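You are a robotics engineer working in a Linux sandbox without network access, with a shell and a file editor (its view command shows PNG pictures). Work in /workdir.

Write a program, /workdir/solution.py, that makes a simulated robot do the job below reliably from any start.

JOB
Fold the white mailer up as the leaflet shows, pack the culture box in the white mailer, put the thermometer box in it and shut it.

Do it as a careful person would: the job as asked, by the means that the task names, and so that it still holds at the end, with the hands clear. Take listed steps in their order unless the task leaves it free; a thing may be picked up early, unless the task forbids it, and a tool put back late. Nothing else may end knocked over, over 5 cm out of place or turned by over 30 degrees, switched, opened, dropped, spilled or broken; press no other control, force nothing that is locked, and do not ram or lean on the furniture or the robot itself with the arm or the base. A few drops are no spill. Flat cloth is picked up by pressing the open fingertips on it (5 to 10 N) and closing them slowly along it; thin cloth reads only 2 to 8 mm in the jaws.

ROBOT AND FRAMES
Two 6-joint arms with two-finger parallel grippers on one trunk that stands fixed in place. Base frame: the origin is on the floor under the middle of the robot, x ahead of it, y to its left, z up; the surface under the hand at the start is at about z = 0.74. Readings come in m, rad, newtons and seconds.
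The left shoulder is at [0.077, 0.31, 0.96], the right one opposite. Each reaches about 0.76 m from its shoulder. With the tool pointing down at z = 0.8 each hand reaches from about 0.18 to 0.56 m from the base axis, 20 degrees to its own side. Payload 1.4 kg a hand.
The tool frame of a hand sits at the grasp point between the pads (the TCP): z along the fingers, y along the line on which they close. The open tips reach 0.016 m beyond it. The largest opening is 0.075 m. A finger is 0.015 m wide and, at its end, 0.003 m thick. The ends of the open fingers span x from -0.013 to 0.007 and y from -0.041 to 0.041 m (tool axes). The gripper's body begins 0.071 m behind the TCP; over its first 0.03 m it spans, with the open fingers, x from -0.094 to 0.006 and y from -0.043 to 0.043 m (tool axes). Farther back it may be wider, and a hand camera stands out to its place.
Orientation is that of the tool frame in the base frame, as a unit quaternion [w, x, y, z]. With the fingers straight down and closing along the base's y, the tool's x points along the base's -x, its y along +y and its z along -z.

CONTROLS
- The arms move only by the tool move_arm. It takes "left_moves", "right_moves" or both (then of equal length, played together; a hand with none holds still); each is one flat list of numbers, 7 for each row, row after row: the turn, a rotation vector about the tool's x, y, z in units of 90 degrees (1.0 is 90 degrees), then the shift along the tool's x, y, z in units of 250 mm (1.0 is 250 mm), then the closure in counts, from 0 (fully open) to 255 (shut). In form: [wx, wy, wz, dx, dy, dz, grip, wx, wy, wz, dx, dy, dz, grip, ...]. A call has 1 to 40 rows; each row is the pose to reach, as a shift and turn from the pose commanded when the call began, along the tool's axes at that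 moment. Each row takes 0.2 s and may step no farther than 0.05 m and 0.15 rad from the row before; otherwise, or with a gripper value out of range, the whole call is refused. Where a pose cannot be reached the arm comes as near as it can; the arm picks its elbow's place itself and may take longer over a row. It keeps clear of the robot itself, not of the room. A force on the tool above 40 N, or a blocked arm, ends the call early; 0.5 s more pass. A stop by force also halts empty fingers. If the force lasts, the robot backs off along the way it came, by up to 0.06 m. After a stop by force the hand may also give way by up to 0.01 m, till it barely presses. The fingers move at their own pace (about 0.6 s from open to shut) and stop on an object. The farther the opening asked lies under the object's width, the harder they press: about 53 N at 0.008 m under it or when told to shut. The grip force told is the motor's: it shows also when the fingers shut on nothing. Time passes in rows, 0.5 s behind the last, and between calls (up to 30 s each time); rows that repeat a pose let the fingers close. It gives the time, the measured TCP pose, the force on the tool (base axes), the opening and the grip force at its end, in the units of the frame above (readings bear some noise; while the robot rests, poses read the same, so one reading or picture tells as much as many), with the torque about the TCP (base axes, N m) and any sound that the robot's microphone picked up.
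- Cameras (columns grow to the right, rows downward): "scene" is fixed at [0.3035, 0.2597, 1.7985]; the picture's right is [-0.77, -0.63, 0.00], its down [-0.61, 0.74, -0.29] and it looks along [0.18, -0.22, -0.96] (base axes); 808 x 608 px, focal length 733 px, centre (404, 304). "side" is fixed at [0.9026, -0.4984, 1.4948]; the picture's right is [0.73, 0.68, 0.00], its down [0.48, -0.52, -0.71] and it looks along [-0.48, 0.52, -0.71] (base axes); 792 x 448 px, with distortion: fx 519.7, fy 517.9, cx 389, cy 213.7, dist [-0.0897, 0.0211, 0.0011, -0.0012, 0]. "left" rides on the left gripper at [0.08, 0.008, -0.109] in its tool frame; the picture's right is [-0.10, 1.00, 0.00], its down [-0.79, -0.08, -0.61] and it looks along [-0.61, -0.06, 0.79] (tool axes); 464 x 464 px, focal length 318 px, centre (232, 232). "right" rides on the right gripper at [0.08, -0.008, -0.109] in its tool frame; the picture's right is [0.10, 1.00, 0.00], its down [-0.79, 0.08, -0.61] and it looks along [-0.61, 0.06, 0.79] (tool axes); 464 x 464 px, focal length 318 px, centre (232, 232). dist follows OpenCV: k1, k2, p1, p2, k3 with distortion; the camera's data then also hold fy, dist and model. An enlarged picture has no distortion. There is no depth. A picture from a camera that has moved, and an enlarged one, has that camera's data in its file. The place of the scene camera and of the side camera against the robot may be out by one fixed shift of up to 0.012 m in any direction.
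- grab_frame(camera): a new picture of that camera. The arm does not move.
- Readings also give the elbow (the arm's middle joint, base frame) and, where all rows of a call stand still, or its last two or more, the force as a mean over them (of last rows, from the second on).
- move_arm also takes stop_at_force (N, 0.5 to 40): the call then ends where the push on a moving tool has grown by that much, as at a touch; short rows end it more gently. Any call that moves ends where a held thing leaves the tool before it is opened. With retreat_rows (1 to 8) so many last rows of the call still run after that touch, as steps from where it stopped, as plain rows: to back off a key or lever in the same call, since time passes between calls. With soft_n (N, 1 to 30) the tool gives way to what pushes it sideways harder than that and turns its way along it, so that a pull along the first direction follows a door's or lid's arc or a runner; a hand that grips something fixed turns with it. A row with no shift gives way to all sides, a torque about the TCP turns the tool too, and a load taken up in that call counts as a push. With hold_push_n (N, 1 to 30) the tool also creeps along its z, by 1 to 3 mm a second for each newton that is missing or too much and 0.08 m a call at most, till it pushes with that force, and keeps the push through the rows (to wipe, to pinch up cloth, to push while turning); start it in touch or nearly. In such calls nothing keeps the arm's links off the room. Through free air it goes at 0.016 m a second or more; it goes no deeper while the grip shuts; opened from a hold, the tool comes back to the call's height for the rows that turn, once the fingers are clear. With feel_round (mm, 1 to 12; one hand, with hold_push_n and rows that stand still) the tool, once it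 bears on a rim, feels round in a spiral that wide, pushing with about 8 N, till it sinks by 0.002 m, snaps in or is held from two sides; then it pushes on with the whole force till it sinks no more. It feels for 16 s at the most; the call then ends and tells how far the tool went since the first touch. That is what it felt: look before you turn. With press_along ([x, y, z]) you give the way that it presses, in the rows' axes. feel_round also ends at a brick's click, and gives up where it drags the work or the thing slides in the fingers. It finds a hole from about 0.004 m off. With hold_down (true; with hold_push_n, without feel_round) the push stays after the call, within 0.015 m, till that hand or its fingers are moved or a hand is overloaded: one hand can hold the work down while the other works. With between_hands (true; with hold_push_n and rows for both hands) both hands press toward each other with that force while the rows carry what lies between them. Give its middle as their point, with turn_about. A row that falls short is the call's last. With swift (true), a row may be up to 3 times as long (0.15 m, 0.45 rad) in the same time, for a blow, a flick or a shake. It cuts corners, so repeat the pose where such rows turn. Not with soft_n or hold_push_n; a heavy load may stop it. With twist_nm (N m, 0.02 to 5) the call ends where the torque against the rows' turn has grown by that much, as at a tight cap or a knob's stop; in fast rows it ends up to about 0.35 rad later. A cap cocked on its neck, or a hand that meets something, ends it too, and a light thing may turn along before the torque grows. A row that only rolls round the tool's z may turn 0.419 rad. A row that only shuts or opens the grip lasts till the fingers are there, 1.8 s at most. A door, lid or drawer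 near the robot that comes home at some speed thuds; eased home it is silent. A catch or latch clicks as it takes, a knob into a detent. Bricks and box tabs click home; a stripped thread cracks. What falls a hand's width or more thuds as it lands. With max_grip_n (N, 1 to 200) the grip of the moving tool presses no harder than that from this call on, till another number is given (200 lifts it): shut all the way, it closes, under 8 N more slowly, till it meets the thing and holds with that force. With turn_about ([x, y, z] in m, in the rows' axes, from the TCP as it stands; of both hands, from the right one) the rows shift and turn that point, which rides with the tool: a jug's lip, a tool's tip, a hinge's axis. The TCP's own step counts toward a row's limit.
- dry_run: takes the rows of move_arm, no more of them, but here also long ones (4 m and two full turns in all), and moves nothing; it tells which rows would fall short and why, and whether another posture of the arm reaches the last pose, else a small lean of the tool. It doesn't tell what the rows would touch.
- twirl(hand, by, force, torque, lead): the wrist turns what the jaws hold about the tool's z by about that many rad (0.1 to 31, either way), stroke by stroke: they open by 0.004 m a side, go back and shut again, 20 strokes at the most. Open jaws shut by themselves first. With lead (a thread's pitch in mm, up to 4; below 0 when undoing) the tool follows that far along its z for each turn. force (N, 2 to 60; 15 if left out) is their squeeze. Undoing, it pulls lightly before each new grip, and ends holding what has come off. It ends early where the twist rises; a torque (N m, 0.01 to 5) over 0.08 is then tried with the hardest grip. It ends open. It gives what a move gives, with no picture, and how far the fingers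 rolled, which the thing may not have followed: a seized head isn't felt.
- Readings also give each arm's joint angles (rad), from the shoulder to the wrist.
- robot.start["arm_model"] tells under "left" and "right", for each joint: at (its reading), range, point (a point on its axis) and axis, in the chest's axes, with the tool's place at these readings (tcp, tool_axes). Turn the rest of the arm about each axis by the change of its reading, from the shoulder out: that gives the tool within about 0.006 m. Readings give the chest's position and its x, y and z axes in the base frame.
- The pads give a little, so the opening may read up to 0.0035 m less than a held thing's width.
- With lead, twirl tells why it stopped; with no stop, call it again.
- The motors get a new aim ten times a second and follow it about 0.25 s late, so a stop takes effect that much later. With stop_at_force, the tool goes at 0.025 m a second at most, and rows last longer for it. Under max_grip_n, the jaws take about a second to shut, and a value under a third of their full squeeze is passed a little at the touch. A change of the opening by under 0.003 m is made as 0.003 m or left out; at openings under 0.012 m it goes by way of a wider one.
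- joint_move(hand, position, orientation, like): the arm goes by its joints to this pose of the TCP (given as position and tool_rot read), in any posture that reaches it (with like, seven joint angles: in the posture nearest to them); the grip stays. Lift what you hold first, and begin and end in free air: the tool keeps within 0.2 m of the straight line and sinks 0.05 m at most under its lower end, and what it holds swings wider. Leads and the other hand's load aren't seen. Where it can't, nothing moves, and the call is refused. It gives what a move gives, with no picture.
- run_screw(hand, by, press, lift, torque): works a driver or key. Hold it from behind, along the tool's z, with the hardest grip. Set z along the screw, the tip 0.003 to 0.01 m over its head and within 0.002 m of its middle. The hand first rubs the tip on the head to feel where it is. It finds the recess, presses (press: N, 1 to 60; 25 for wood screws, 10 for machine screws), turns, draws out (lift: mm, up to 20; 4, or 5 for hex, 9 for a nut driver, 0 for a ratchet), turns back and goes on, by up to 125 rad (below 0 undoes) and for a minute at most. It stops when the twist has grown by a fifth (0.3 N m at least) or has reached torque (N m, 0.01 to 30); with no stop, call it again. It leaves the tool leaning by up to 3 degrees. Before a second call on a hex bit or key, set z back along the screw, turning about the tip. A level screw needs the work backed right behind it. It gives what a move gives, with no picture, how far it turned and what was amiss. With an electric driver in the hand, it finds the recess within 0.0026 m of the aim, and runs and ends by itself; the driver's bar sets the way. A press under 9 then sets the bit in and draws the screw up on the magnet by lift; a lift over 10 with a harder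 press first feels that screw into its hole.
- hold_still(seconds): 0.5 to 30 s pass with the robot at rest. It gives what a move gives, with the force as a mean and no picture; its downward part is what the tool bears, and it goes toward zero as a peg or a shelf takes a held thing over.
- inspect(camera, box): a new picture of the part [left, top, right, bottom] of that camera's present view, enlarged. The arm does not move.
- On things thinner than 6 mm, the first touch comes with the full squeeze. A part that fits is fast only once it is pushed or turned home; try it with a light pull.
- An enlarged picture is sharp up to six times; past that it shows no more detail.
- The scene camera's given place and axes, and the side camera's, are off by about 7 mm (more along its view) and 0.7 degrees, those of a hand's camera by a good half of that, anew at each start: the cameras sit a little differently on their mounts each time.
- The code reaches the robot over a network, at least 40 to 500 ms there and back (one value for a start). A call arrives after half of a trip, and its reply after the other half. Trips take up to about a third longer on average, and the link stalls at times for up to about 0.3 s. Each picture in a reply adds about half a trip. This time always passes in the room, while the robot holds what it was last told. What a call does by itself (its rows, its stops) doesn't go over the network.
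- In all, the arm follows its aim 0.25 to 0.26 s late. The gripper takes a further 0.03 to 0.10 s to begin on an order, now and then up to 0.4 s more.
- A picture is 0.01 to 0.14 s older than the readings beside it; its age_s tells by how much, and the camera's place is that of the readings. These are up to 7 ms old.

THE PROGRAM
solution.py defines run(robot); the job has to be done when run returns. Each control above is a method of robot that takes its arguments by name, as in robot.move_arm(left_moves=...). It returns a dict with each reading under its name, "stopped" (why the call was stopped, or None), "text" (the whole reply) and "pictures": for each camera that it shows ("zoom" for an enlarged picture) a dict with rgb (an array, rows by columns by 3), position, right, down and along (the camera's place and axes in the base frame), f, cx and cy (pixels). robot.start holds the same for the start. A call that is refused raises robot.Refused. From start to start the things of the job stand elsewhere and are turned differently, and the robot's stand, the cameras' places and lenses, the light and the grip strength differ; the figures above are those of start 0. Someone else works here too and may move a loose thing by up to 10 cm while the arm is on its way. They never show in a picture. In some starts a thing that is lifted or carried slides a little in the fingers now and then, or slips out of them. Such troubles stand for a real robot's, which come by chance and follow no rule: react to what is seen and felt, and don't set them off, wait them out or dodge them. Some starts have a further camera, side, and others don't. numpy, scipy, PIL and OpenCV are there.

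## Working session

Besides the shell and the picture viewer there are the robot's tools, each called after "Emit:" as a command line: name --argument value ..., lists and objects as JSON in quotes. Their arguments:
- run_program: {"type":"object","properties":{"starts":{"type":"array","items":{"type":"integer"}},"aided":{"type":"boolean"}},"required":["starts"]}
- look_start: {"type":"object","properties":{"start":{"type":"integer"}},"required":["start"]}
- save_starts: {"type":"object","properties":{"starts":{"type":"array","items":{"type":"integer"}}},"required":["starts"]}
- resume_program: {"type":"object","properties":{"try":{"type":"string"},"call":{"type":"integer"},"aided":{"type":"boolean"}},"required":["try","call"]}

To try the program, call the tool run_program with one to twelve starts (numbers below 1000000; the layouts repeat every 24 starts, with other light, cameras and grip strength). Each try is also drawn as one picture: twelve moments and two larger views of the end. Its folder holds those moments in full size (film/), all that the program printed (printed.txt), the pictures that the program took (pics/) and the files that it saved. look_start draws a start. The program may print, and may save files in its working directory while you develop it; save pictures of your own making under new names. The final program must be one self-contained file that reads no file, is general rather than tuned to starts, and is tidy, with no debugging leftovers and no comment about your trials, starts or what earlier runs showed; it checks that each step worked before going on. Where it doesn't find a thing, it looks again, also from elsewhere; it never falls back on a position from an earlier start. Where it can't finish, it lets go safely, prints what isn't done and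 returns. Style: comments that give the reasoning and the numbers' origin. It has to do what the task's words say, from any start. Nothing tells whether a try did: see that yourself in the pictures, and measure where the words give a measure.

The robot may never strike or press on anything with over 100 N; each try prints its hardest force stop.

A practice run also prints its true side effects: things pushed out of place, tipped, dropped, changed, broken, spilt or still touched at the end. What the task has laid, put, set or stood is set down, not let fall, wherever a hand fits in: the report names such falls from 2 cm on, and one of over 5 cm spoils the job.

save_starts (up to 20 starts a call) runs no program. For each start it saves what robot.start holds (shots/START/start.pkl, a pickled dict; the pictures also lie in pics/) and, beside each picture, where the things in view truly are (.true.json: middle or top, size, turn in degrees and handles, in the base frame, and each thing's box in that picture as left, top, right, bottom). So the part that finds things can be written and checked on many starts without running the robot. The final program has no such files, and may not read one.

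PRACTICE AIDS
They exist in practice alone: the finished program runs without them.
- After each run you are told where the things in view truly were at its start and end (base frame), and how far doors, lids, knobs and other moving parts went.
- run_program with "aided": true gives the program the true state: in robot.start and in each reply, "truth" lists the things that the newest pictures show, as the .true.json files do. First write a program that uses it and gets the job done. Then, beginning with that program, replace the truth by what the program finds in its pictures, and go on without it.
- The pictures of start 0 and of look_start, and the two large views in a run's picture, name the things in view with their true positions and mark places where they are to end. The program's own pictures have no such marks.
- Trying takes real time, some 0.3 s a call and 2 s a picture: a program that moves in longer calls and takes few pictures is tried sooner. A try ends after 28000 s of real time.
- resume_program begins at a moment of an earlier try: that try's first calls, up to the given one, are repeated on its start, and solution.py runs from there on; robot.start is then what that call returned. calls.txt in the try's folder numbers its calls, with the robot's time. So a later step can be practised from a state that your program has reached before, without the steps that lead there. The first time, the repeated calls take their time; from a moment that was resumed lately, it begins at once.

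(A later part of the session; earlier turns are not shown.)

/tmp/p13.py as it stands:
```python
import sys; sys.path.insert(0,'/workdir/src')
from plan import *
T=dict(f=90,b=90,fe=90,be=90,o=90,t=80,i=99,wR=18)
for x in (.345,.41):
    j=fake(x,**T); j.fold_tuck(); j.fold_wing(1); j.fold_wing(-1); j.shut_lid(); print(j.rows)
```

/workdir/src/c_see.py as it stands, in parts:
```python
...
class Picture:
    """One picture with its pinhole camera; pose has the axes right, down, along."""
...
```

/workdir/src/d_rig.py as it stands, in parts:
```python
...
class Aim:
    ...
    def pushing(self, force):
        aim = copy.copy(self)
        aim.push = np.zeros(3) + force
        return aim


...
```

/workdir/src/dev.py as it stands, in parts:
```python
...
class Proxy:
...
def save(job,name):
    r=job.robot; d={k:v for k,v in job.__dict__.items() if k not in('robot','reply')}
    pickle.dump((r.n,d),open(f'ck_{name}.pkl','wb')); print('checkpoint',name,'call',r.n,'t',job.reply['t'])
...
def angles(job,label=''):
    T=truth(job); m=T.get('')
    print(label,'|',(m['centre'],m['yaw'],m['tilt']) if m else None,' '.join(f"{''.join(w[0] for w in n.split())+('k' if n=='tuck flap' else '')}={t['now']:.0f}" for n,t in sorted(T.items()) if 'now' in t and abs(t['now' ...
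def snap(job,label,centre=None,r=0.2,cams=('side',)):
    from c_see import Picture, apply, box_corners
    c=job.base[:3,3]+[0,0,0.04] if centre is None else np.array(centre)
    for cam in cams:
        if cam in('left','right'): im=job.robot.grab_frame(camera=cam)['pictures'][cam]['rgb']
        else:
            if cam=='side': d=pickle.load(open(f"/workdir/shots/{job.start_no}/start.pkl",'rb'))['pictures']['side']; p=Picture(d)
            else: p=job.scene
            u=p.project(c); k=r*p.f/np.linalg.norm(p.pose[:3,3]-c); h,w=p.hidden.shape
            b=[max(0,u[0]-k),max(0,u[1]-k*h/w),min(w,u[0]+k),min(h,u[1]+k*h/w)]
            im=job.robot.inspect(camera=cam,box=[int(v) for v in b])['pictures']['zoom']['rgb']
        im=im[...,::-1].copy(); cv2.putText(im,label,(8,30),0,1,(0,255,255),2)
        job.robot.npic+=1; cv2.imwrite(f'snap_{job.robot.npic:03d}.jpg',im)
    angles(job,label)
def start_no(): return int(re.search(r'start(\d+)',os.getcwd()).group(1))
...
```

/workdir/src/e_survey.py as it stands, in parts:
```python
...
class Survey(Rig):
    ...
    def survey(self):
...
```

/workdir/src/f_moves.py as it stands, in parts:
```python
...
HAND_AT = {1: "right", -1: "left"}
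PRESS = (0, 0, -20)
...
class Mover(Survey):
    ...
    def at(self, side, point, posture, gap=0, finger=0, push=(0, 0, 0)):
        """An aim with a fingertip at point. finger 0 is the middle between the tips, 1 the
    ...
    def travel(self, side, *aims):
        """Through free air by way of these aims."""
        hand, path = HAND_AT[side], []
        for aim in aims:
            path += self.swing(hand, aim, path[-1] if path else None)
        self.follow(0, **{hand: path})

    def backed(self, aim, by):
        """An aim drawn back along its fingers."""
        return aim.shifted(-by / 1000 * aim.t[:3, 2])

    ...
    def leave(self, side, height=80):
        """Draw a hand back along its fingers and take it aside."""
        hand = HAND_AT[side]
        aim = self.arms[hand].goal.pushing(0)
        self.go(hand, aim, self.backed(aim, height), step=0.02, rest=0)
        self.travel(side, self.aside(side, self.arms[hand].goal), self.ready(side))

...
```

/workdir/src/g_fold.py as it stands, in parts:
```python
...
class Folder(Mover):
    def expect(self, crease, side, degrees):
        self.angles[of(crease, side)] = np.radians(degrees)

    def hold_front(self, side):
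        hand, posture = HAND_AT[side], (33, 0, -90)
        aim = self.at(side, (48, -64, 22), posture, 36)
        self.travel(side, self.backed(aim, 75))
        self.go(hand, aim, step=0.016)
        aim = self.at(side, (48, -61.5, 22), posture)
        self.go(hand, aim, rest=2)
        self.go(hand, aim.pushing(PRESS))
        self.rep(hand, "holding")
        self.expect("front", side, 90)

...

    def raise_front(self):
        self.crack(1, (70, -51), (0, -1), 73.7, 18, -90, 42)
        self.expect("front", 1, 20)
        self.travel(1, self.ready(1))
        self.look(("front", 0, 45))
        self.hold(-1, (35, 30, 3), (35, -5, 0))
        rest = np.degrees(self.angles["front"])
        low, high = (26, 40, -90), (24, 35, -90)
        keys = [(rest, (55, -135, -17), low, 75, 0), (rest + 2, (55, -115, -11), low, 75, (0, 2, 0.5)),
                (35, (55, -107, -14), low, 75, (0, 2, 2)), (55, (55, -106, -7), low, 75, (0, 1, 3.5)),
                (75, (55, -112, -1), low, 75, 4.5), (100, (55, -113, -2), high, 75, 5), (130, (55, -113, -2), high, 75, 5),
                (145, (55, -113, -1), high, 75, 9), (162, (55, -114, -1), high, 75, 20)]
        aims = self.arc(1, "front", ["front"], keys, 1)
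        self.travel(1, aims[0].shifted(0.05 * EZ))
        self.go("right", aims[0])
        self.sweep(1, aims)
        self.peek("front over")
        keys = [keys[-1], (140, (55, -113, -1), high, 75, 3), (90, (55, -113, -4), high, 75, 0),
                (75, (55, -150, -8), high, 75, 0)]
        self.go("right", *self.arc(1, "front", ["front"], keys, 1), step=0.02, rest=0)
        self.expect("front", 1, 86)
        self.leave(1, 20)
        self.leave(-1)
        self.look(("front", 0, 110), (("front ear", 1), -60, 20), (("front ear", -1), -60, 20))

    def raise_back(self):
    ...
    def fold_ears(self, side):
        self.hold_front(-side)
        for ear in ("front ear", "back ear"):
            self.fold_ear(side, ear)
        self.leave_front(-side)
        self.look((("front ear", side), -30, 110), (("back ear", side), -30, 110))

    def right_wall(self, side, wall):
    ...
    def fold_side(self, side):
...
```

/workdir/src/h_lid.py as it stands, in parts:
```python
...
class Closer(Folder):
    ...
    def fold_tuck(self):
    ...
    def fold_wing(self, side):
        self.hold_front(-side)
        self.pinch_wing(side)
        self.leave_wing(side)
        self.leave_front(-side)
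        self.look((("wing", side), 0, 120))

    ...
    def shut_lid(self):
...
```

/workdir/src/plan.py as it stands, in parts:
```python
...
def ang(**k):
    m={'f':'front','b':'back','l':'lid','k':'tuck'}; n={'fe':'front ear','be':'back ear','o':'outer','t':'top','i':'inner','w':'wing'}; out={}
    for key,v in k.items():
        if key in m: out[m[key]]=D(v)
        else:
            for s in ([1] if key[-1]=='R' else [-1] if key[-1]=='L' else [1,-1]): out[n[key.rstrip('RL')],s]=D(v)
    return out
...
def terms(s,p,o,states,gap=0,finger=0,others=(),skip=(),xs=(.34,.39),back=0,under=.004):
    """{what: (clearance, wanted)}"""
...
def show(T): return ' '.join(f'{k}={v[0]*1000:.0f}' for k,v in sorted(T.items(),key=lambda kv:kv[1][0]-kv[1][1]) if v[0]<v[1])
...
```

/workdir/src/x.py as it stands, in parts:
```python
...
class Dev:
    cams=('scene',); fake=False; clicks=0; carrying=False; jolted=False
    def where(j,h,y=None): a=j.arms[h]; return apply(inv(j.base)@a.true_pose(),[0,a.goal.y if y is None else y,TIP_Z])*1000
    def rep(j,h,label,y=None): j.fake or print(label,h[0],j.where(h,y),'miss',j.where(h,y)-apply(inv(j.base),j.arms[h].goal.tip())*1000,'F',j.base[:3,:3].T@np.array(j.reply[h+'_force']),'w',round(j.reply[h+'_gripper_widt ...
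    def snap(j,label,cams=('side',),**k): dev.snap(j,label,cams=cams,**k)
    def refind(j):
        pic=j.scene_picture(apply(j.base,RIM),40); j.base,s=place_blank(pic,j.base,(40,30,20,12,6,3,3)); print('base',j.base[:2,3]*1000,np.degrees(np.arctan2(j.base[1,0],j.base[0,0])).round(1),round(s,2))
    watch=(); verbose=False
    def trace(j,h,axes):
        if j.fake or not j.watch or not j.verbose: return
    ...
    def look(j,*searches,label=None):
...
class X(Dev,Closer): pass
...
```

```bash
cd /workdir; cat src/c_see.py src/c_shape.py
```

```text
from b_model import *


# ---------------------------------------------------------------- pictures
class Picture:
    """One picture with its pinhole camera; pose has the axes right, down, along."""

    def __init__(self, data):
        self.rgb = np.ascontiguousarray(data["rgb"])
        self.f, self.centre = data["f"], np.array([data["cx"], data["cy"]]) - 0.5
        if data.get("dist") is not None:
            had = np.array([[self.f, 0, self.centre[0]], [0, data.get("fy", self.f), self.centre[1]], [0, 0, 1]])
            wanted = had.copy()
            wanted[1, 1] = self.f
            self.rgb = cv2.undistort(self.rgb, had, np.asarray(data["dist"], float), None, wanted)
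        u, _, vt = np.linalg.svd(np.stack([data["right"], data["down"], data["along"]], 1))
        self.told = pose(u @ vt, data["position"])
        self.pose = self.told
        self.hidden = np.zeros(self.rgb.shape[:2], np.uint8)
        # The wood is brown and the board white: the blue channel parts them best.
        self.blue = cv2.GaussianBlur(self.rgb[..., 2].astype(np.float32), (0, 0), 0.7)

    def project(self, pts, at=None):
        p = apply(inv(self.pose if at is None else at), pts)
        return self.centre + self.f * p[..., :2] / np.maximum(p[..., 2:], 0.01)

    def on_plane(self, uv, z):
        uv = np.asarray(uv, float)
        rays = np.concatenate([(uv - self.centre) / self.f, np.ones(uv.shape[:-1] + (1,))], -1) @ self.pose[:3, :3].T
        return self.pose[:3, 3] + rays * (z - self.pose[2, 3]) / np.minimum(rays[..., 2:], -1e-3)

    def hide(self, parts, margin):
        """Mark the pixels that these convex pieces cover, and a margin in pixels round them."""
        for part in parts:
            depth = apply(inv(self.pose), part)[:, 2]
            if depth.max() > 0.02:
                hull = cv2.convexHull(np.clip(self.project(part), -9999, 9999).astype(np.int32))
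                cv2.fillConvexPoly(self.hidden, hull, 1)
                cv2.polylines(self.hidden, [hull], True, 1, 2 * margin + 1)

    def usable(self, uv):
        h, w = self.hidden.shape
        x, y = np.round(uv[..., 0]).astype(int), np.round(uv[..., 1]).astype(int)
        within = (x > 1) & (y > 1) & (x < w - 2) & (y < h - 2)
        return within & (self.hidden[np.clip(y, 0, h - 1), np.clip(x, 0, w - 1)] == 0)


def sample(image, uv):
    uv = uv.astype(np.float32)
    return cv2.remap(image, uv[..., 0], uv[..., 1], cv2.INTER_LINEAR, borderMode=cv2.BORDER_REPLICATE)


def picture_normals(pic, pts, normals, tangents):
    """Pixels of rim points, and the rim's outward normals in the picture."""
    uv = pic.project(pts)
    t = pic.project(pts + 1e-3 * tangents) - uv
    n = np.stack([t[:, 1], -t[:, 0]], 1) / np.maximum(np.linalg.norm(t, axis=1), 1e-9)[:, None]
    flip = np.sum(n * (pic.project(pts + 1e-3 * normals) - uv), 1) < 0
    n[flip] *= -1
    return uv, n


def seek_rim(pic, uv, n, reach):
    """Along each normal, the nearest strong step from white board to something darker."""
    steps = np.arange(-reach - 2, reach + 2.01, 0.5 if reach < 8 else 1.0)
    k = 2 if reach < 8 else 1
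    line = uv[:, None] + steps[None, :, None] * n[:, None]
    v = sample(pic.blue, line)
    drop = (v[:, :-2 * k] - v[:, 2 * k:]) * pic.usable(line)[:, k:-k]
    strength = drop / (v[:, :-2 * k] + 25)
    score = np.minimum(strength, 0.25) * (1 - 0.5 * (steps[k:-k] / (reach + 2)) ** 2)
    score[:, 1:-1] *= (drop[:, 1:-1] >= drop[:, :-2]) & (drop[:, 1:-1] >= drop[:, 2:])
    i = np.argmax(score[:, 1:-1], 1) + 1
    rows = np.arange(len(uv))
    a, b, c = drop[rows, i - 1], drop[rows, i], drop[rows, i + 1]
    fine = np.clip(0.5 * (a - c) / np.minimum(a - 2 * b + c, -1e-6), -0.5, 0.5)
    offset = steps[k:-k][i] + fine * (steps[1] - steps[0])
    return uv + offset[:, None] * n, (score[rows, i] > 0.06) & pic.usable(uv)


def solve(residuals, x, prior, scale, rounds=4):
    """Gauss-Newton with Cauchy weights; prior(x) gives further residuals in sigmas.

    Returns the solution and the information matrix of the data alone.
    """
    x = np.array(x, float)
    for _ in range(rounds):
        r, p = residuals(x), prior(x)
        nudged = [x + 1e-5 * e for e in np.eye(len(x))]
        j = np.stack([residuals(y) - r for y in nudged], 1) / 1e-5
        jp = np.stack([prior(y) - p for y in nudged], 1) / 1e-5
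        w = 1 / (1 + (r / scale) ** 2) / scale ** 2
        information = j.T @ (w[:, None] * j)
        x -= np.linalg.solve(information + jp.T @ jp, j.T @ (w * r) + jp.T @ p)
    return x, information


RIM, RIM_OUT = blank_outline(0.004)
# How far a hand camera may sit off its told place (rad, m): the task's figures.
MOUNT_SIGMA = np.array([0.005] * 3 + [0.003, 0.003, 0.005])


def place_camera(pic, base, reaches=(40, 40, 25, 15, 8, 4, 3, 3)):
    """Move a picture's camera till the flat blank at base fits what it shows.

    Returns the information matrix of the camera's pose (a twist in its own frame)
    and the share of the rim in view that was found within a pixel.
    """
    pts, out = apply(base, RIM), RIM_OUT @ base[:3, :3].T
    start = pic.pose
    x = np.zeros(6)
    sigma = np.array([0.06] * 3 + [0.015] * 3)
    for reach in reaches:
        uv, n = picture_normals(pic, pts, out, np.cross(EZ, out))
        seen, ok = seek_rim(pic, uv, n, reach)
        if ok.sum() < 20:
            return np.zeros((6, 6)), 0.0
        x, information = solve(lambda v: np.sum((pic.project(pts[ok], start @ twist(v)) - seen[ok]) * n[ok], 1),
                               x, lambda v: v / sigma, max(0.6, reach / 5), 3)
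        pic.pose = start @ twist(x)
    miss = np.abs(np.sum((pic.project(pts) - seen) * n, 1))
    return information, np.sum(ok & (miss < 1)) / max(1, pic.usable(uv).sum())


def finger_rim(opening):
    """Points, outward normals and tangents of the fingers' outline as their own camera sees it.

    The shape (mm) was fitted to hand-camera pictures at several openings. The fingers
    travel 4.4 % farther than the opening reads, as their pads overlap when shut.
    """
    half = 522 * opening
    back, thick = [-10, -5, 0, 6, 12, 20, 30, 40], [2.9, 3.8, 4.7, 5.7, 7.0, 10.4, 14.6, 18.8]
    rim = []
    for s in (1, -1):
        for b in np.arange(-10, 38, 2.0):
            t, t1 = np.interp([b, b + 1], back, thick)
            rim.append([(6.5, s * (half + t), -b), (0, s, 0), (0, s * (t1 - t), -1)])
        if opening > 0.03:
            rim += [[(-6 - k, s * (half - 1.26 + 0.071 * k), 16 - k), (0, -s, 0), (-1, 0, -1)] for k in range(3, 45, 3)]
        rim += [[(6.5, s * (half + (1.2 if opening > 0.03 else 0.3)), 16.6), (1, 0, 1), (0, 1, 0)]] * 3
    rim = np.array(rim, float)
    return rim[:, 0] / 1000, rim[:, 1], rim[:, 2]


def fit_mount(shots, mount):
    """The camera's true place on its hand, from the fingers' outline in (picture, opening) pairs."""
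    x = np.zeros(6)
    views = []
    for pic, opening in shots:
        view = copy.copy(pic)
        view.hidden = np.zeros_like(pic.hidden)
        view.blue = cv2.GaussianBlur(pic.rgb[..., 0].astype(np.float32), (0, 0), 0.7)
        views.append((view, finger_rim(opening)))
    for reach in (24, 24, 14, 8, 4, 3, 3):
        found = []
        for view, (pts, normals, tangents) in views:
            view.pose = mount @ twist(x)
            uv, n = picture_normals(view, pts, normals, tangents)
            seen, ok = seek_rim(view, uv, -n, reach)
            found.append((view, pts[ok], seen[ok], n[ok]))
        x, information = solve(
            lambda v: np.concatenate([np.sum((w.project(p, mount @ twist(v)) - s) * n, 1) for w, p, s, n in found]),
            x, lambda v: v / MOUNT_SIGMA, max(0.5, reach / 5), 3)
    return x, information / len(shots)


def find_blank(pic):
    """Rough pose of the flat blank: its outline is matched to the white patches of a top view."""
    cell = 0.005
    xs, ys = np.arange(-0.1, 1.1, cell), np.arange(-0.7, 0.7, cell)
    grid = np.stack(list(np.meshgrid(xs, ys)) + [np.full((len(ys), len(xs)), TABLE)], -1)
    uv = pic.project(grid)
    known = pic.usable(uv)
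    blue = sample(cv2.blur(pic.blue, (3, 3)), uv)
    level = cv2.threshold(blue[known].astype(np.uint8), 0, 255, cv2.THRESH_OTSU)[0]
    white = np.where(known, np.where(blue > level, 1, -1), 0).astype(np.float32)
    half = 68
    best = (-np.inf,)
    for yaw in np.radians(np.arange(0, 360, 3)):
        shape = np.zeros((2 * half + 1, 2 * half + 1), np.uint8)
        for panel in PANELS.values():
            corners = (panel[3] @ turn(EZ, yaw)[:2, :2].T / cell + half) * 16
            cv2.fillPoly(shape, [np.round(corners).astype(np.int32)], 1, shift=4)
        inner_band = shape - cv2.erode(shape, np.ones((7, 7), np.uint8))
        outer_band = cv2.dilate(shape, np.ones((7, 7), np.uint8)) - shape
        template = (0.2 * shape + inner_band - outer_band.astype(float)).astype(np.float32)
        match = cv2.matchTemplate(white, template / np.abs(template).sum(), cv2.TM_CCORR)
        _, score, _, (i, j) = cv2.minMaxLoc(match)
        if score > best[0]:
            best = (score, pose(turn(EZ, yaw), [xs[i + half], ys[j + half], TABLE]))
    return best[1], best[0]


def slid(base, v):
    """A pose on the table, turned by v[0] and shifted by v[1:3] in its own axes."""
    return base @ pose(turn(EZ, v[0]), [v[1], v[2], 0])


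def place_blank(pic, base, reaches=(20, 12, 6, 3, 3)):
    """Slide the flat blank till it fits the picture; also gives the share of its rim that was found."""
    for reach in reaches:
        out = RIM_OUT @ base[:3, :3].T
        uv, n = picture_normals(pic, apply(base, RIM), out, np.cross(EZ, out))
        seen, ok = seek_rim(pic, uv, n, reach)

        def misses(v):
            return np.sum((pic.project(apply(slid(base, v), RIM[ok])) - seen[ok]) * n[ok], 1)

        x, _ = solve(misses, np.zeros(3), lambda v: v / 0.1, max(0.6, reach / 5), 3)
        share = np.sum(np.abs(misses(x)) < 2) / max(1, pic.usable(uv).sum())
        base = slid(base, x)
    return base, share
from c_see import *

# ------------------------------------------------ the mailer, partly folded
NAMES = list(PANELS)


def lineage(name):
    """A panel and those between it and the floor."""
    return [] if name is None else [name] + lineage(PANELS[name][0])


# MOVED[i, j]: crease j carries panel i.
MOVED = np.array([[crease in lineage(name) for crease in CREASES] for name in NAMES])


def blank_map():
    """Which panel covers each square millimetre of the flat blank (-1 for none)."""
    grid = np.stack(np.meshgrid(np.arange(-320, 320), np.arange(-320, 320), indexing="ij"), -1) / 1000 + 0.0005
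    labels = np.full(grid.shape[:2], -1)
    for i, name in enumerate(NAMES):
        labels[inside(PANELS[name][3], grid)] = i
    for slot in SLOTS:
        labels[inside(slot, grid)] = -1
    return labels


BLANK_MAP = blank_map()


def panel_under(pts):
    cells = np.clip(np.floor(pts * 1000) + 320, 0, 639).astype(int)
    return BLANK_MAP[cells[..., 0], cells[..., 1]]


def panel_edges(step=0.005):
    """Points on all panels' edges: place, outward normal, panel, and whether the edge is a cut."""
    found = [along_outline(PANELS[name][3], step) + (i,) for i, name in enumerate(NAMES)]
    found += [along_outline(slot, step) + (0,) for slot in SLOTS]
    pts, out = (np.concatenate([f[k] for f in found]) for k in (0, 1))
    owner = np.concatenate([np.full(len(f[0]), f[2]) for f in found])
    kin = np.array([[PANELS[a][0] == b or PANELS[b][0] == a or a == b for b in NAMES] + [False] for a in NAMES])
    return np.c_[pts, np.zeros(len(pts))], np.c_[out, np.zeros(len(pts))], owner, ~kin[owner, panel_under(pts + 0.002 * out)]


EDGE_AT, EDGE_OUT, EDGE_OWNER, EDGE_CUT = panel_edges()


def board_depth(pic, poses, uv):
    """How deep in the picture the nearest board lies at these pixels (inf for none)."""
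    cameras = np.linalg.inv(poses) @ pic.pose
    rays = np.c_[(uv - pic.centre) / pic.f, np.ones(len(uv))] @ cameras[:, :3, :3].transpose(0, 2, 1)
    eyes = cameras[:, None, :3, 3]
    depth = (np.clip(eyes[..., 2], 0, BOARD) - eyes[..., 2]) / (rays[..., 2] + 1e-12)
    hit = panel_under(eyes[..., :2] + depth[..., None] * rays[..., :2]) == np.arange(len(NAMES))[:, None]
    return np.where(hit & (depth > 0), depth, np.inf).min(0)


def expected_steps(pic, base, angles):
    """Where a picture should step from white board to dark: to the table, or to a cut edge,
    which shows the brown flutes. Gives points, pixels, normals towards the dark, and panels."""
    poses = panel_poses(base, angles)
    poses = np.array([poses[name] for name in NAMES])
    r, eye = poses[EDGE_OWNER, :3, :3], pic.pose[:3, 3]
    middle = np.einsum("nij,nj->ni", r, EDGE_AT + EZ * BOARD / 2) + poses[EDGE_OWNER, :3, 3]
    out = np.einsum("nij,nj->ni", r, EDGE_OUT)
    face = r[:, :, 2] * np.sign(np.sum(r[:, :, 2] * (eye - middle), 1))[:, None]
    near, far = middle + face * BOARD / 2, middle - face * BOARD / 2
    uv, n = picture_normals(pic, near, out - 0.05 * face * np.sign(np.sum(out * (eye - middle), 1))[:, None],
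                            np.cross(face, out))
    far_uv = pic.project(far)
    width = np.maximum(np.sum((far_uv - uv) * n, 1), 0)
    within, beyond = board_depth(pic, poses, np.r_[uv - 2.5 * n, uv + (width[:, None] + 2.5) * n]).reshape(2, -1)
    shown = (np.minimum(within, beyond) > (near - eye) @ pic.pose[:3, 2] - 0.006) & pic.usable(uv)
    band = EDGE_CUT & (width > 1.5)
    first = shown & np.isfinite(within) & (band | np.isinf(beyond) & (EDGE_CUT | (width < 1.5)))
    second = shown & band & np.isfinite(beyond)
    third = shown & ~EDGE_CUT & (width >= 1.5) & np.isinf(beyond)
    return (np.r_[near[first], far[second | third]], np.r_[uv[first], far_uv[second | third]],
            np.r_[n[first], (n * np.where(second, -1, 1)[:, None])[second | third]],
            np.r_[EDGE_OWNER[first], EDGE_OWNER[second | third]])


def step_strength(pic, uv, n, slack=1.5):
    """1 where a clear step to the dark lies within slack pixels, down to 0 where there is none."""
    if not len(uv):
        return np.zeros(0)
    offsets = np.arange(-slack - 1.5, slack + 1.51, 1.0)
    v = sample(pic.blue, uv[:, None] + offsets[None, :, None] * n[:, None])
    return np.clip(((v[:, :-3] - v[:, 3:]) / (v[:, :-3] + 25)).max(1) / 0.2, 0, 1)


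def fit_shape(pics, base, angles, reaches=(12, 6, 3, 3), spread=0.12):
    """Slide the mailer and turn its creases, by about spread (rad) at most, till it fits the
    pictures. The first camera is taken as exact; the others, on the hands, may give a little."""
    start = np.array([angles.get(name, 0.0) for name in CREASES])
    a, count = start.copy(), 3 + len(CREASES)
    pics = [copy.copy(pic) for pic in pics]
    sigma = np.r_[0.1, 0.02, 0.02, np.full(len(a), spread), np.tile([0.005] * 3 + [0.0015] * 3, len(pics) - 1)]
    given = np.zeros(len(sigma) - count)
    for reach in reaches:
        poses = panel_poses(base, dict(zip(CREASES, a)))
        pivots = np.array([base[:3, 3]] + [apply(poses[name], PANELS[name][1]) for name in CREASES])
        axes = np.array([EZ] + [poses[name][:3, :3] @ PANELS[name][2] for name in CREASES])
        rows, misses = [np.zeros((0, len(sigma)))], [[]]
        for k, pic in enumerate(pics):
            pts, uv, n, owner = expected_steps(pic, base, dict(zip(CREASES, a)))
            if len(pts) < 10:
                continue
            seen, ok = seek_rim(pic, uv, n, reach)
            ways = np.zeros((len(pts), len(sigma), 3))
            swings = np.cross(axes, pts[:, None] - pivots)
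            ways[:, 0], ways[:, 1:3], ways[:, 3:count] = swings[:, 0], base[:3, :2].T, swings[:, 1:] * MOVED[owner][..., None]
            if k:
                own = count + 6 * (k - 1)
                ways[:, own:own + 3] = np.cross(pts[:, None] - pic.pose[:3, 3], pic.pose[:3, :3].T)
                ways[:, own + 3:own + 6] = -pic.pose[:3, :3].T
            rows.append(np.sum((pic.project(pts[:, None] + 1e-4 * ways) - uv[:, None]) * n[:, None], 2)[ok] / 1e-4)
            misses.append(np.sum((seen - uv) * n, 1)[ok])
        j, miss = np.concatenate(rows), np.concatenate(misses)
        scale, x = max(0.7, reach / 4), np.zeros(len(sigma))
        for _ in range(4):
            # Points on one edge err together, so each counts as if it were 3 times less sure.
            w = 1 / (1 + ((miss - j @ x) / scale) ** 2) / (3 * scale) ** 2
            x = np.linalg.solve(j.T @ (w[:, None] * j) + np.diag(sigma ** -2),
                                j.T @ (w * miss) + np.r_[0, 0, 0, start - a, -given] / sigma ** 2)
        base, a, given = slid(base, x), a + x[3:count], given + x[count:]
        for pic, v in zip(pics[1:], x[count:].reshape(-1, 6)):
            pic.pose = pic.pose @ twist(v)
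    return Shape(pics, base, dict(zip(CREASES, a)))


class Shape:
    """A pose of the mailer with its creases' angles, and how well the pictures bear it out."""

    def __init__(self, pics, base, angles, slack=1.5):
        self.pics, self.base, self.angles = pics, base, angles
        steps = [expected_steps(pic, base, angles) for pic in pics]
        self.owner = np.concatenate([s[3] for s in steps])
        self.strength = np.concatenate([step_strength(pic, s[1], s[2], slack) for pic, s in zip(pics, steps)])
        self.score = np.sum(self.strength - 0.5)

    def share(self, *names):
        """The share of these panels' edges (of all, if none is named) that the pictures show."""
        mine = np.isin(self.owner, [NAMES.index(name) for name in names or NAMES])
        return self.strength[mine].sum() / max(mine.sum(), 5)

    def searched(self, crease, low, high):
        """The best fit with one crease anywhere between two angles (degrees)."""
        tried = np.radians(np.arange(low, high + 1, 1.5 if crease in ("back", "lid") else 3))
        scores = np.array([Shape(self.pics, self.base, {**self.angles, crease: a}, 3).score for a in tried])
        padded = np.r_[-np.inf, scores, -np.inf]
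        peaks = sorted(np.flatnonzero((scores >= padded[:-2]) & (scores > padded[2:])), key=lambda i: -scores[i])
        fits = [fit_shape(self.pics, self.base, {**self.angles, crease: tried[i]}) for i in peaks[:2]]
        return max([self] + fits, key=lambda shape: shape.score)
```

```bash
cd /workdir; cat > /tmp/p14.py <<'E'
import sys; sys.path.insert(0,'/workdir/src')
from plan import *
T=dict(f=90,b=90,fe=90,be=90,o=90,t=80,i=99)
S=[ang(**T,k=k,w=w) for k in (55,75) for w in (0,93)]
for p in [(48,-61.5,22),(48,-61.5,35),(55,-61.5,40),(55,-61.5,45),(62,-61.5,45),(68,-61.5,48)]:
    for lean in (33,42,48,55):
        t=terms(1,p,(lean,0,-90),S,gap=.003,skip=('front',),xs=(.345,.41)); t.pop('front',0)
        print(p,lean,show(t))
E
python /tmp/p14.py
```

```text
(48, -61.5, 22) 33 links=-8 inner+=9 top+=10
(48, -61.5, 22) 42 links=-2 inner+=-1 top+=-0 front ear+=3 outer+=4
(48, -61.5, 22) 48 inner+=-7 top+=-4 outer+=-2 front ear+=-2 links=7
(48, -61.5, 22) 55 outer+=-10 top+=-9 front ear+=-8 inner+=-7 table=-1
(48, -61.5, 35) 33 links=-8
(48, -61.5, 35) 42 links=4 inner+=8 top+=8
(48, -61.5, 35) 48 links=5 top+=2 inner+=3 outer+=6 front ear+=6
(48, -61.5, 35) 55 top+=-2 outer+=-1 inner+=-0 front ear+=0
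(55, -61.5, 40) 33 links=-3
(55, -61.5, 40) 42 links=7 inner+=6 top+=6 front ear+=10 outer+=11
(55, -61.5, 40) 48 inner+=1 top+=2 outer+=5 front ear+=6 links=11
(55, -61.5, 40) 55 inner+=-2 top+=-1 outer+=-1 front ear+=0
(55, -61.5, 45) 33 links=2
(55, -61.5, 45) 42 links=6 top+=10 inner+=10
(55, -61.5, 45) 48 top+=5 inner+=5 outer+=9 front ear+=9 links=13
(55, -61.5, 45) 55 top+=-0 inner+=0 outer+=4 front ear+=4
(62, -61.5, 45) 33 links=2 inner+=11 top+=12
(62, -61.5, 45) 42 top+=5 inner+=5 links=9 outer+=10 front ear+=10
(62, -61.5, 45) 48 top+=1 inner+=2 outer+=5 front ear+=6
(62, -61.5, 45) 55 inner+=-2 top+=-0 outer+=0 front ear+=1
(68, -61.5, 48) 33 links=6 inner+=9 top+=9
(68, -61.5, 48) 42 top+=4 inner+=4 links=11 outer+=8 front ear+=9
(68, -61.5, 48) 48 top+=1 inner+=1 outer+=4 front ear+=5
(68, -61.5, 48) 55 inner+=-3 top+=-0 outer+=0 front ear+=2
```

```bash
cd /workdir; python - <<'E'
s=open('src/g_fold.py').read()
a=s.index('    def hold_front'); b=s.index('    def raise_front')
s=s[:a]+'''    def on_front(self, side, gap=0):
        """Fingers astride the front wall: low, or higher up once the wrist would meet the folded tuck."""
        x, z, lean = (58, 46, 43) if self.angles["tuck"] > 0.5 else (48, 22, 33)
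        return self.at(side, (x, -61.5 - gap / 15, z), (lean, 0, -90), gap)

    def hold_front(self, side):
        hand = HAND_AT[side]
        self.travel(side, self.backed(self.on_front(side, 36), 75))
        self.go(hand, self.on_front(side, 36), step=0.016)
        self.go(hand, self.on_front(side), rest=2)
        self.go(hand, self.on_front(side).pushing(PRESS))
        self.rep(hand, "holding")
        self.expect("front", side, 90)

    def leave_front(self, side):
        self.go(HAND_AT[side], self.arms[HAND_AT[side]].goal.pushing(0), self.on_front(side, 24))
        self.leave(side, 75)

'''+s[b:]
open('src/g_fold.py','w').write(s)
s=open('src/x.py').read()
s=s.replace("def rep(j,h,label,y=None): j.fake or print(","def rep(j,h,label,y=None): j.fake or j.quiet or print(").replace("cams=('scene',); fake=False;","cams=('scene',); quiet=False; fake=False;")
open('src/x.py','w').write(s)
s=open('src/dev.py').read()
s=s.replace("shots/{job.start_no}/start.pkl\",'rb'))['pictures']['side']; p=Picture(d)","shots/{job.start_no}/start.pkl\",'rb'))['pictures']['side']; p=Picture(d)")
open('src/dev.py','w').write(s)
E
python /tmp/p13.py
cat > solution.py <<'E'
import sys; sys.path.insert(0,'/workdir/src')
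from x import *
import time
def run(robot):
    t0=time.time()
    j=X(dev.Proxy(robot)); j.start_no=dev.start_no(); j.use_truth=False; j.quiet=True; j.survey(); dev.save(j,'survey')
    j.raise_front(); dev.save(j,'front'); j.raise_back(); dev.save(j,'back')
    j.fold_ears(1); j.fold_ears(-1); dev.save(j,'ears')
    if np.degrees(j.angles['back'])<82:
        j.hold_front(1); j.right_wall(-1,'back'); j.leave_front(1); j.look(('back',40,100)); dev.save(j,'walls')
    j.fold_side(1); print('clicks',j.clicks); dev.save(j,'side1')
    j.fold_side(-1); print('clicks',j.clicks); dev.save(j,'sides')
    j.fold_tuck(); j.fold_wing(1); j.fold_wing(-1); dev.save(j,'flaps')
    j.shut_lid(); print('real',time.time()-t0,time.process_time())
E
```

```text
-- fold_tuck55 l:wing-=-1(f-1 fold_tuck45 tuck-22)
-- fold_wing62 r:lid=-4(f-1 pinch_wing18 ); r:wing+=-4(f-1 pinch_wing18 )
-- fold_wing62 l:wing-=-4(f-1 pinch_wing15 ); l:lid=-4(f+1 pinch_wing18 )
-- tuck in r:tuck=1(f-1 shut_lid90 )
-- shut_lid110 
858
-- fold_tuck55 l:wing-=4(rail fold_tuck53 )
-- fold_wing62 r:lid=-4(f-1 pinch_wing18 ); r:wing+=-4(f-1 pinch_wing18 )
-- fold_wing62 l:wing-=-4(f-1 pinch_wing15 ); l:lid=-4(f+1 pinch_wing18 )
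-- tuck in r:tuck=1(f-1 shut_lid90 )
-- shut_lid110 
866
```

Emit:
run_program --starts '[36,60]' --aided true

```text
start 36: the program crashed; ended at 642 s after 350 calls; force stops 1, the hardest at 49 N; side effects: kit box right inner is still touched; picture: runs/058_start36/film.png
truly, at the start (base frame, m): white mailer middle [0.395, 0.006, 0.741], turned -90.0 degrees; culture box middle [0.415, 0.313, 0.749], turned 2.0 degrees; white mailer inside top [0.399, 0.006, 0.743], turned -90.0 degrees; thermometer box middle [0.505, -0.293, 0.749], turned -89.0 degrees; white mailer right front ear middle [0.304, -0.122, 0.741], turned to -0.0 degrees (shut 90.0, open 0.0); white mailer right outer wall middle [0.396, -0.129, 0.741], turned to 0.0 degrees (shut 90.0, open 0.0); white mailer right wall top middle [0.396, -0.164, 0.741], turned to 0.0 degrees (shut 90.0, open 0.0); white mailer left front ear middle [0.303, 0.133, 0.741], turned to -0.0 degrees (shut 90.0, open 0.0); white mailer front wall middle [0.303, 0.005, 0.741], turned to 0.0 degrees (shut 90.0, open 0.0); white mailer right inner wall middle [0.396, -0.199, 0.741], turned to 0.0 degrees (shut 90.0, open 0.0); white mailer left outer wall middle [0.395, 0.141, 0.741], turned to 0.0 degrees (shut 90.0, open 0.0); white mailer left wall top middle [0.395, 0.175, 0.741], turned to 0.0 degrees (shut 90.0, open 0.0); white mailer left inner wall middle [0.395, 0.21, 0.741], turned to 0.0 degrees (shut 90.0, open 0.0); white mailer right back ear middle [0.487, -0.121, 0.741], turned to 0.0 degrees (shut 90.0, open 0.0); white mailer left back ear middle [0.487, 0.133, 0.741], turned to 0.0 degrees (shut 90.0, open 0.0); white mailer back wall middle [0.488, 0.006, 0.741],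 turned to -0.0 degrees (shut 90.0, open 0.0)
truly, at the end (base frame, m): white mailer middle [0.435, 0.055, 0.741], turned -86.0 degrees; culture box middle [0.417, 0.325, 0.749], turned 3.0 degrees; white mailer inside top [0.439, 0.056, 0.743], turned -86.0 degrees; thermometer box middle [0.505, -0.293, 0.749], turned -89.0 degrees; white mailer right front ear middle [0.405, -0.043, 0.774], turned to 98.5 degrees (shut 90.0, open 0.0); white mailer left front ear middle [0.392, 0.156, 0.774], turned to 84.0 degrees (shut 90.0, open 0.0); white mailer right inner wall middle [0.443, -0.059, 0.809], turned to 70.3 degrees (shut 90.0, open 0.0); white mailer left wall top middle [0.424, 0.225, 0.742], turned to -1.2 degrees (shut 90.0, open 0.0); white mailer front wall middle [0.371, 0.051, 0.773], turned to 85.6 degrees (shut 90.0, open 0.0); white mailer left outer wall middle [0.426, 0.19, 0.742], turned to 0.1 degrees (shut 90.0, open 0.0); white mailer left inner wall middle [0.422, 0.259, 0.747], turned to 10.5 degrees (shut 90.0, open 0.0); white mailer right outer wall middle [0.443, -0.068, 0.766], turned to 50.9 degrees (shut 90.0, open 0.0); white mailer right wall top middle [0.445, -0.087, 0.794], turned to 36.8 degrees (shut 90.0, open 0.0); white mailer left back ear middle [0.475, 0.156, 0.779], turned to 94.1 degrees (shut 90.0, open 0.0); white mailer back wall middle [0.508, 0.06, 0.771], turned to 69.4 degrees (shut 90.0, open 0.0); white mailer right back ear middle [0.521, -0.066, 0.768], turned to -13.2 degrees (shut 90.0, open 0.0)
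truly, parts that move: white mailer right front ear turns from 90 (shut) to 0 (open) degrees: -0 at the start, -78.4 to 168.2 on the way, 98.5 at the end; white mailer right outer wall turns from 90 (shut) to 0 (open) degrees: 0 at the start, -0.1 to 90.6 on the way, 50.9 at the end; white mailer right wall top turns from 90 (shut) to 0 (open) degrees: 0 at the start, 0 to 78.4 on the way, 36.8 at the end; white mailer left front ear turns from 90 (shut) to 0 (open) degrees: -0 at the start, -78.4 to 155.1 on the way, 84 at the end; white mailer front wall turns from 90 (shut) to 0 (open) degrees: 0 at the start, 0 to 161.3 on the way, 85.6 at the end; white mailer right inner wall turns from 90 (shut) to 0 (open) degrees: 0 at the start, 0 to 111.9 on the way, 70.3 at the end; white mailer left outer wall turns from 90 (shut) to 0 (open) degrees: 0 at the start, -0.1 to 2 on the way, 0.1 at the end; white mailer left wall top turns from 90 (shut) to 0 (open) degrees: 0 at the start, -3.2 to 0.9 on the way, -1.2 at the end
=88 lbe=-30 l=2 rbe=-30 rfe=-39 rlw=20
raise_back80 | 0.95 moved 2,3,0.7 front=87 back=83 feR=-39 beR=-14 wR=19 feL=-40 beL=-14
checkpoint back call 145 t 292.0
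fold_ears104 | 0.84 moved -1,6,0.3 front=88 back=79 lid=10 tuck=-6 feR=75 beR=-16 wR=6(19!) feL=-39 beL=-15 wL=-14(0!)
fold_ears104 | 0.78 moved -1,-5,0.5 front=88 back=70 lid=18 feR=75 beR=-14 wR=9(19!) feL=84 beL=94 wL=-16(0!)
checkpoint ears call 249 t 464.4
run10 | 0.86 moved -1,-6,0.3 front=88 back=83 lid=4 feR=75 beR=-12 wR=4(19!) feL=84 beL=94 wL=-12(2!)
checkpoint walls call 268 t 497.6
fold_side128 | 0.92 moved 3,-0,0.2 front=88 back=81 lid=6 iR=12 feR=90 beR=-11 wR=20 feL=84 beL=94
fold_side171 | 0.68 moved 0,5,0.1 front=88 back=70 lid=23 oR=99(50!) tR=77(41!) iR=99(66!) feR=89 beR=-14 wR=15(19!) feL=83 beL=94 wL=9(1!)
clicks 0
checkpoint side1 call 326 t 595.4
fold_side128 | 0.70 moved -4,3,-1.1 front=88 back=70 lid=24 tuck=-3 oR=101(50!) tR=79(41!) iR=99(66!) feR=89 beR=-14 wR=6(19!) tL=-4 iL=13(10!) feL=84 beL=94 wL=8(1!)
call 350 STOPPED stopped in row 2 (right hand): the force on the tool passed its limit at 49 N (the readings are from after the stop); the commanded pose is now the measured one
   other hand lag {'right': array([-79., -82., -83.])} -> {'right': array([-83., -89., -84.])} force {'right': [-2.9, -2.2, 28.8]} -> {'right': [0.3, 1.1, 0.2]}
Traceback (most recent call last):
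  File "solution.py", line 12, in run
    j.fold_side(-1); print('clicks',j.clicks); dev.save(j,'sides')
    ~~~~~~~~~~~^^^^
  File "/workdir/src/g_fold.py", line 139, in fold_side
    self.sweep(side, self.arc(side, "inner", creases, keys, 1), 2)
    ~~~~~~~~~~^^^^^^^^^^^^^^^^^^^^^^^^^^^^^^^^^^^^^^^^^^^^^^^^^^^^
  File "/workdir/src/f_moves.py", line 90, in sweep
    self.follow(**paths)
    ~~~~~~~~~~~^^^^^^^^^
  File "/workdir/src/x.py", line 67, in follow
    try: return super().follow(rest,**paths)
                ~~~~~~~~~~~~~~^^^^^^^^^^^^^^
  File "/workdir/src/d_rig.py", line 197, in follow
    steps = self.play(list(paths), steps)
  File "/workdir/src/d_rig.py", line 233, in play
    raise Trouble(trouble)
d_rig.Trouble: stopped in row 2 (right hand): the force on the tool passed its limit at 49 N (the readings are from after the stop); the commanded pose is now the measured one

start 60: the program crashed; ended at 700 s after 364 calls; force stops 1, the hardest at 43 N; side effects: kit box front is still touched; kit box right inner is still touched; picture: runs/058_start60/film.png
truly, at the start (base frame, m): white mailer middle [0.395, 0.006, 0.741], turned -90.0 degrees; culture box middle [0.415, 0.313, 0.749], turned 2.0 degrees; white mailer inside top [0.399, 0.006, 0.743], turned -90.0 degrees; thermometer box middle [0.505, -0.293, 0.749], turned -89.0 degrees; white mailer left front ear middle [0.303, 0.133, 0.741], turned to -0.0 degrees (shut 90.0, open 0.0); white mailer left outer wall middle [0.395, 0.141, 0.741], turned to 0.0 degrees (shut 90.0, open 0.0); white mailer left wall top middle [0.395, 0.175, 0.741], turned to 0.0 degrees (shut 90.0, open 0.0); white mailer left inner wall middle [0.395, 0.21, 0.741], turned to 0.0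 degrees (shut 90.0, open 0.0); white mailer front wall middle [0.303, 0.005, 0.741], turned to 0.0 degrees (shut 90.0, open 0.0); white mailer left back ear middle [0.487, 0.133, 0.741], turned to 0.0 degrees (shut 90.0, open 0.0); white mailer back wall middle [0.488, 0.006, 0.741], turned to -0.0 degrees (shut 90.0, open 0.0); white mailer right front ear middle [0.304, -0.122, 0.741], turned to -0.0 degrees (shut 90.0, open 0.0); white mailer right outer wall middle [0.396, -0.129, 0.741], turned to 0.0 degrees (shut 90.0, open 0.0); white mailer left lid wing middle [0.58, 0.122, 0.741], turned to 0.0 degrees (shut 90.0, open 0.0); white mailer lid middle [0.58, 0.006, 0.741], turned to -0.0 degrees (shut 90.0, open 0.0); white mailer right wall top middle [0.396, -0.164, 0.741], turned to 0.0 degrees (shut 90.0, open 0.0)
truly, at the end (base frame, m): white mailer middle [0.45, 0.07, 0.741], turned -89.0 degrees; culture box middle [0.419, 0.333, 0.749], turned 1.0 degrees; white mailer inside top [0.454, 0.07, 0.743], turned -89.0 degrees; thermometer box middle [0.505, -0.293, 0.749], turned -89.0 degrees; white mailer right front ear middle [0.404, -0.006, 0.771], turned to 152.0 degrees (shut 90.0, open 0.0); white mailer front wall middle [0.39, 0.069, 0.773], turned to 92.2 degrees (shut 90.0, open 0.0); white mailer right inner wall middle [0.452, -0.028, 0.804], turned to 83.6 degrees (shut 90.0, open 0.0); white mailer right wall top middle [0.453, -0.06, 0.802], turned to 34.5 degrees (shut 90.0, open 0.0); white mailer right outer wall middle [0.452, -0.047, 0.77], turned to 64.3 degrees (shut 90.0, open 0.0); white mailer left front ear middle [0.416, 0.171, 0.771], turned to 85.8 degrees (shut 90.0, open 0.0); white mailer left back ear middle [0.494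, 0.169, 0.779], turned to 94.4 degrees (shut 90.0, open 0.0); white mailer back wall middle [0.522, 0.071, 0.771], turned to 70.8 degrees (shut 90.0, open 0.0); white mailer right back ear middle [0.531, -0.055, 0.768], turned to -14.4 degrees (shut 90.0, open 0.0); white mailer left outer wall middle [0.448, 0.205, 0.742], turned to 0.0 degrees (shut 90.0, open 0.0); white mailer right lid wing middle [0.547, -0.042, 0.861], turned to 18.6 degrees (shut 90.0, open 0.0); white mailer lid middle [0.552, 0.072, 0.858], turned to 0.1 degrees (shut 90.0, open 0.0)
truly, parts that move: white mailer left front ear turns from 90 (shut) to 0 (open) degrees: -0 at the start, -78.2 to 155.7 on the way, 85.8 at the end; white mailer left outer wall turns from 90 (shut) to 0 (open) degrees: 0 at the start, -0.1 to 2 on the way, 0 at the end; white mailer left wall top turns from 90 (shut) to 0 (open) degrees: 0 at the start, -0.9 to 0.9 on the way, -0 at the end; white mailer left inner wall turns from 90 (shut) to 0 (open) degrees: 0 at the start, 0 to 38.6 on the way, 11.2 at the end; white mailer front wall turns from 90 (shut) to 0 (open) degrees: 0 at the start, 0 to 161.2 on the way, 92.2 at the end; white mailer left back ear turns from 90 (shut) to 0 (open) degrees: 0 at the start, -33 to 172 on the way, 94.4 at the end; white mailer back wall turns from 90 (shut) to 0 (open) degrees: -0 at the start, -0 to 150.6 on the way, 70.8 at the end; white mailer right front ear turns from 90 (shut) to 0 (open) degrees: -0 at the start, -78.2 to 168.4 on the way, 152 at the end
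 moved -0,-1,-0.3 front=88 feR=-40 wR=17 feL=-40
back over | ([0.4, 0.006, 0.741], -89.0, 0) bw=151 fw=89 lbe=-33 l=1 rbe=-33 rfe=-40 rlw=19
raise_back80 | 0.95 moved -1,2,1.0 front=88 back=84 feR=-40 beR=-15 wR=19 feL=-40 beL=-15
checkpoint back call 145 t 308.5
fold_ears104 | 0.90 moved -1,7,-0.1 front=89 back=77 tuck=22 feR=76 beR=-15 wR=19 feL=-39 beL=-15
fold_ears104 | 0.96 moved -1,-3,0.0 front=90 back=71 feR=76 beR=-15 wR=19 feL=86 beL=94
checkpoint ears call 249 t 492.9
run10 | 0.94 moved -2,-5,-0.1 front=89 back=85 feR=75 beR=-15 wR=19 feL=86 beL=94
checkpoint walls call 268 t 528.0
fold_side128 | 0.95 moved 3,-0,0.2 front=89 back=84 iR=12 feR=87 beR=-15 wR=19 feL=86 beL=94
fold_side171 | 0.69 moved -0,8,-0.6 front=89 back=70 lid=26 oR=50 tR=75(46!) iR=106(66!) feR=87 beR=-13 wR=24(19!) feL=86 beL=94
clicks 0
checkpoint side1 call 327 t 633.3
fold_side128 | 0.69 moved -2,3,-1.1 front=89 back=70 lid=26 oR=50 tR=70(45!) iR=113(66!) feR=89 beR=-13 wR=24(19!) iL=14 feL=86 beL=94 wL=-5(1!)
call 364 STOPPED stopped in row 2 (left hand): the force on the tool passed its limit at 43 N (the readings are from after the stop); the commanded pose is now the measured one
   other hand lag {'right': array([-85., -86., -84.])} -> {'right': array([-90., -94., -94.])} force {'right': [-2.7, 0.7, 25.5]} -> {'right': [-0.6, -0.3, 4.9]}
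Traceback (most recent call last):
  File "solution.py", line 12, in run
    j.fold_side(-1); print('clicks',j.clicks); dev.save(j,'sides')
    ~~~~~~~~~~~^^^^
  File "/workdir/src/g_fold.py", line 139, in fold_side
    self.sweep(side, self.arc(side, "inner", creases, keys, 1), 2)
    ~~~~~~~~~~^^^^^^^^^^^^^^^^^^^^^^^^^^^^^^^^^^^^^^^^^^^^^^^^^^^^
  File "/workdir/src/f_moves.py", line 90, in sweep
    self.follow(**paths)
    ~~~~~~~~~~~^^^^^^^^^
  File "/workdir/src/x.py", line 67, in follow
    try: return super().follow(rest,**paths)
                ~~~~~~~~~~~~~~^^^^^^^^^^^^^^
  File "/workdir/src/d_rig.py", line 197, in follow
    steps = self.play(list(paths), steps)
  File "/workdir/src/d_rig.py", line 233, in play
    raise Trouble(trouble)
d_rig.Trouble: stopped in row 2 (left hand): the force on the tool passed its limit at 43 N (the readings are from after the stop); the commanded pose is now the measured one
```

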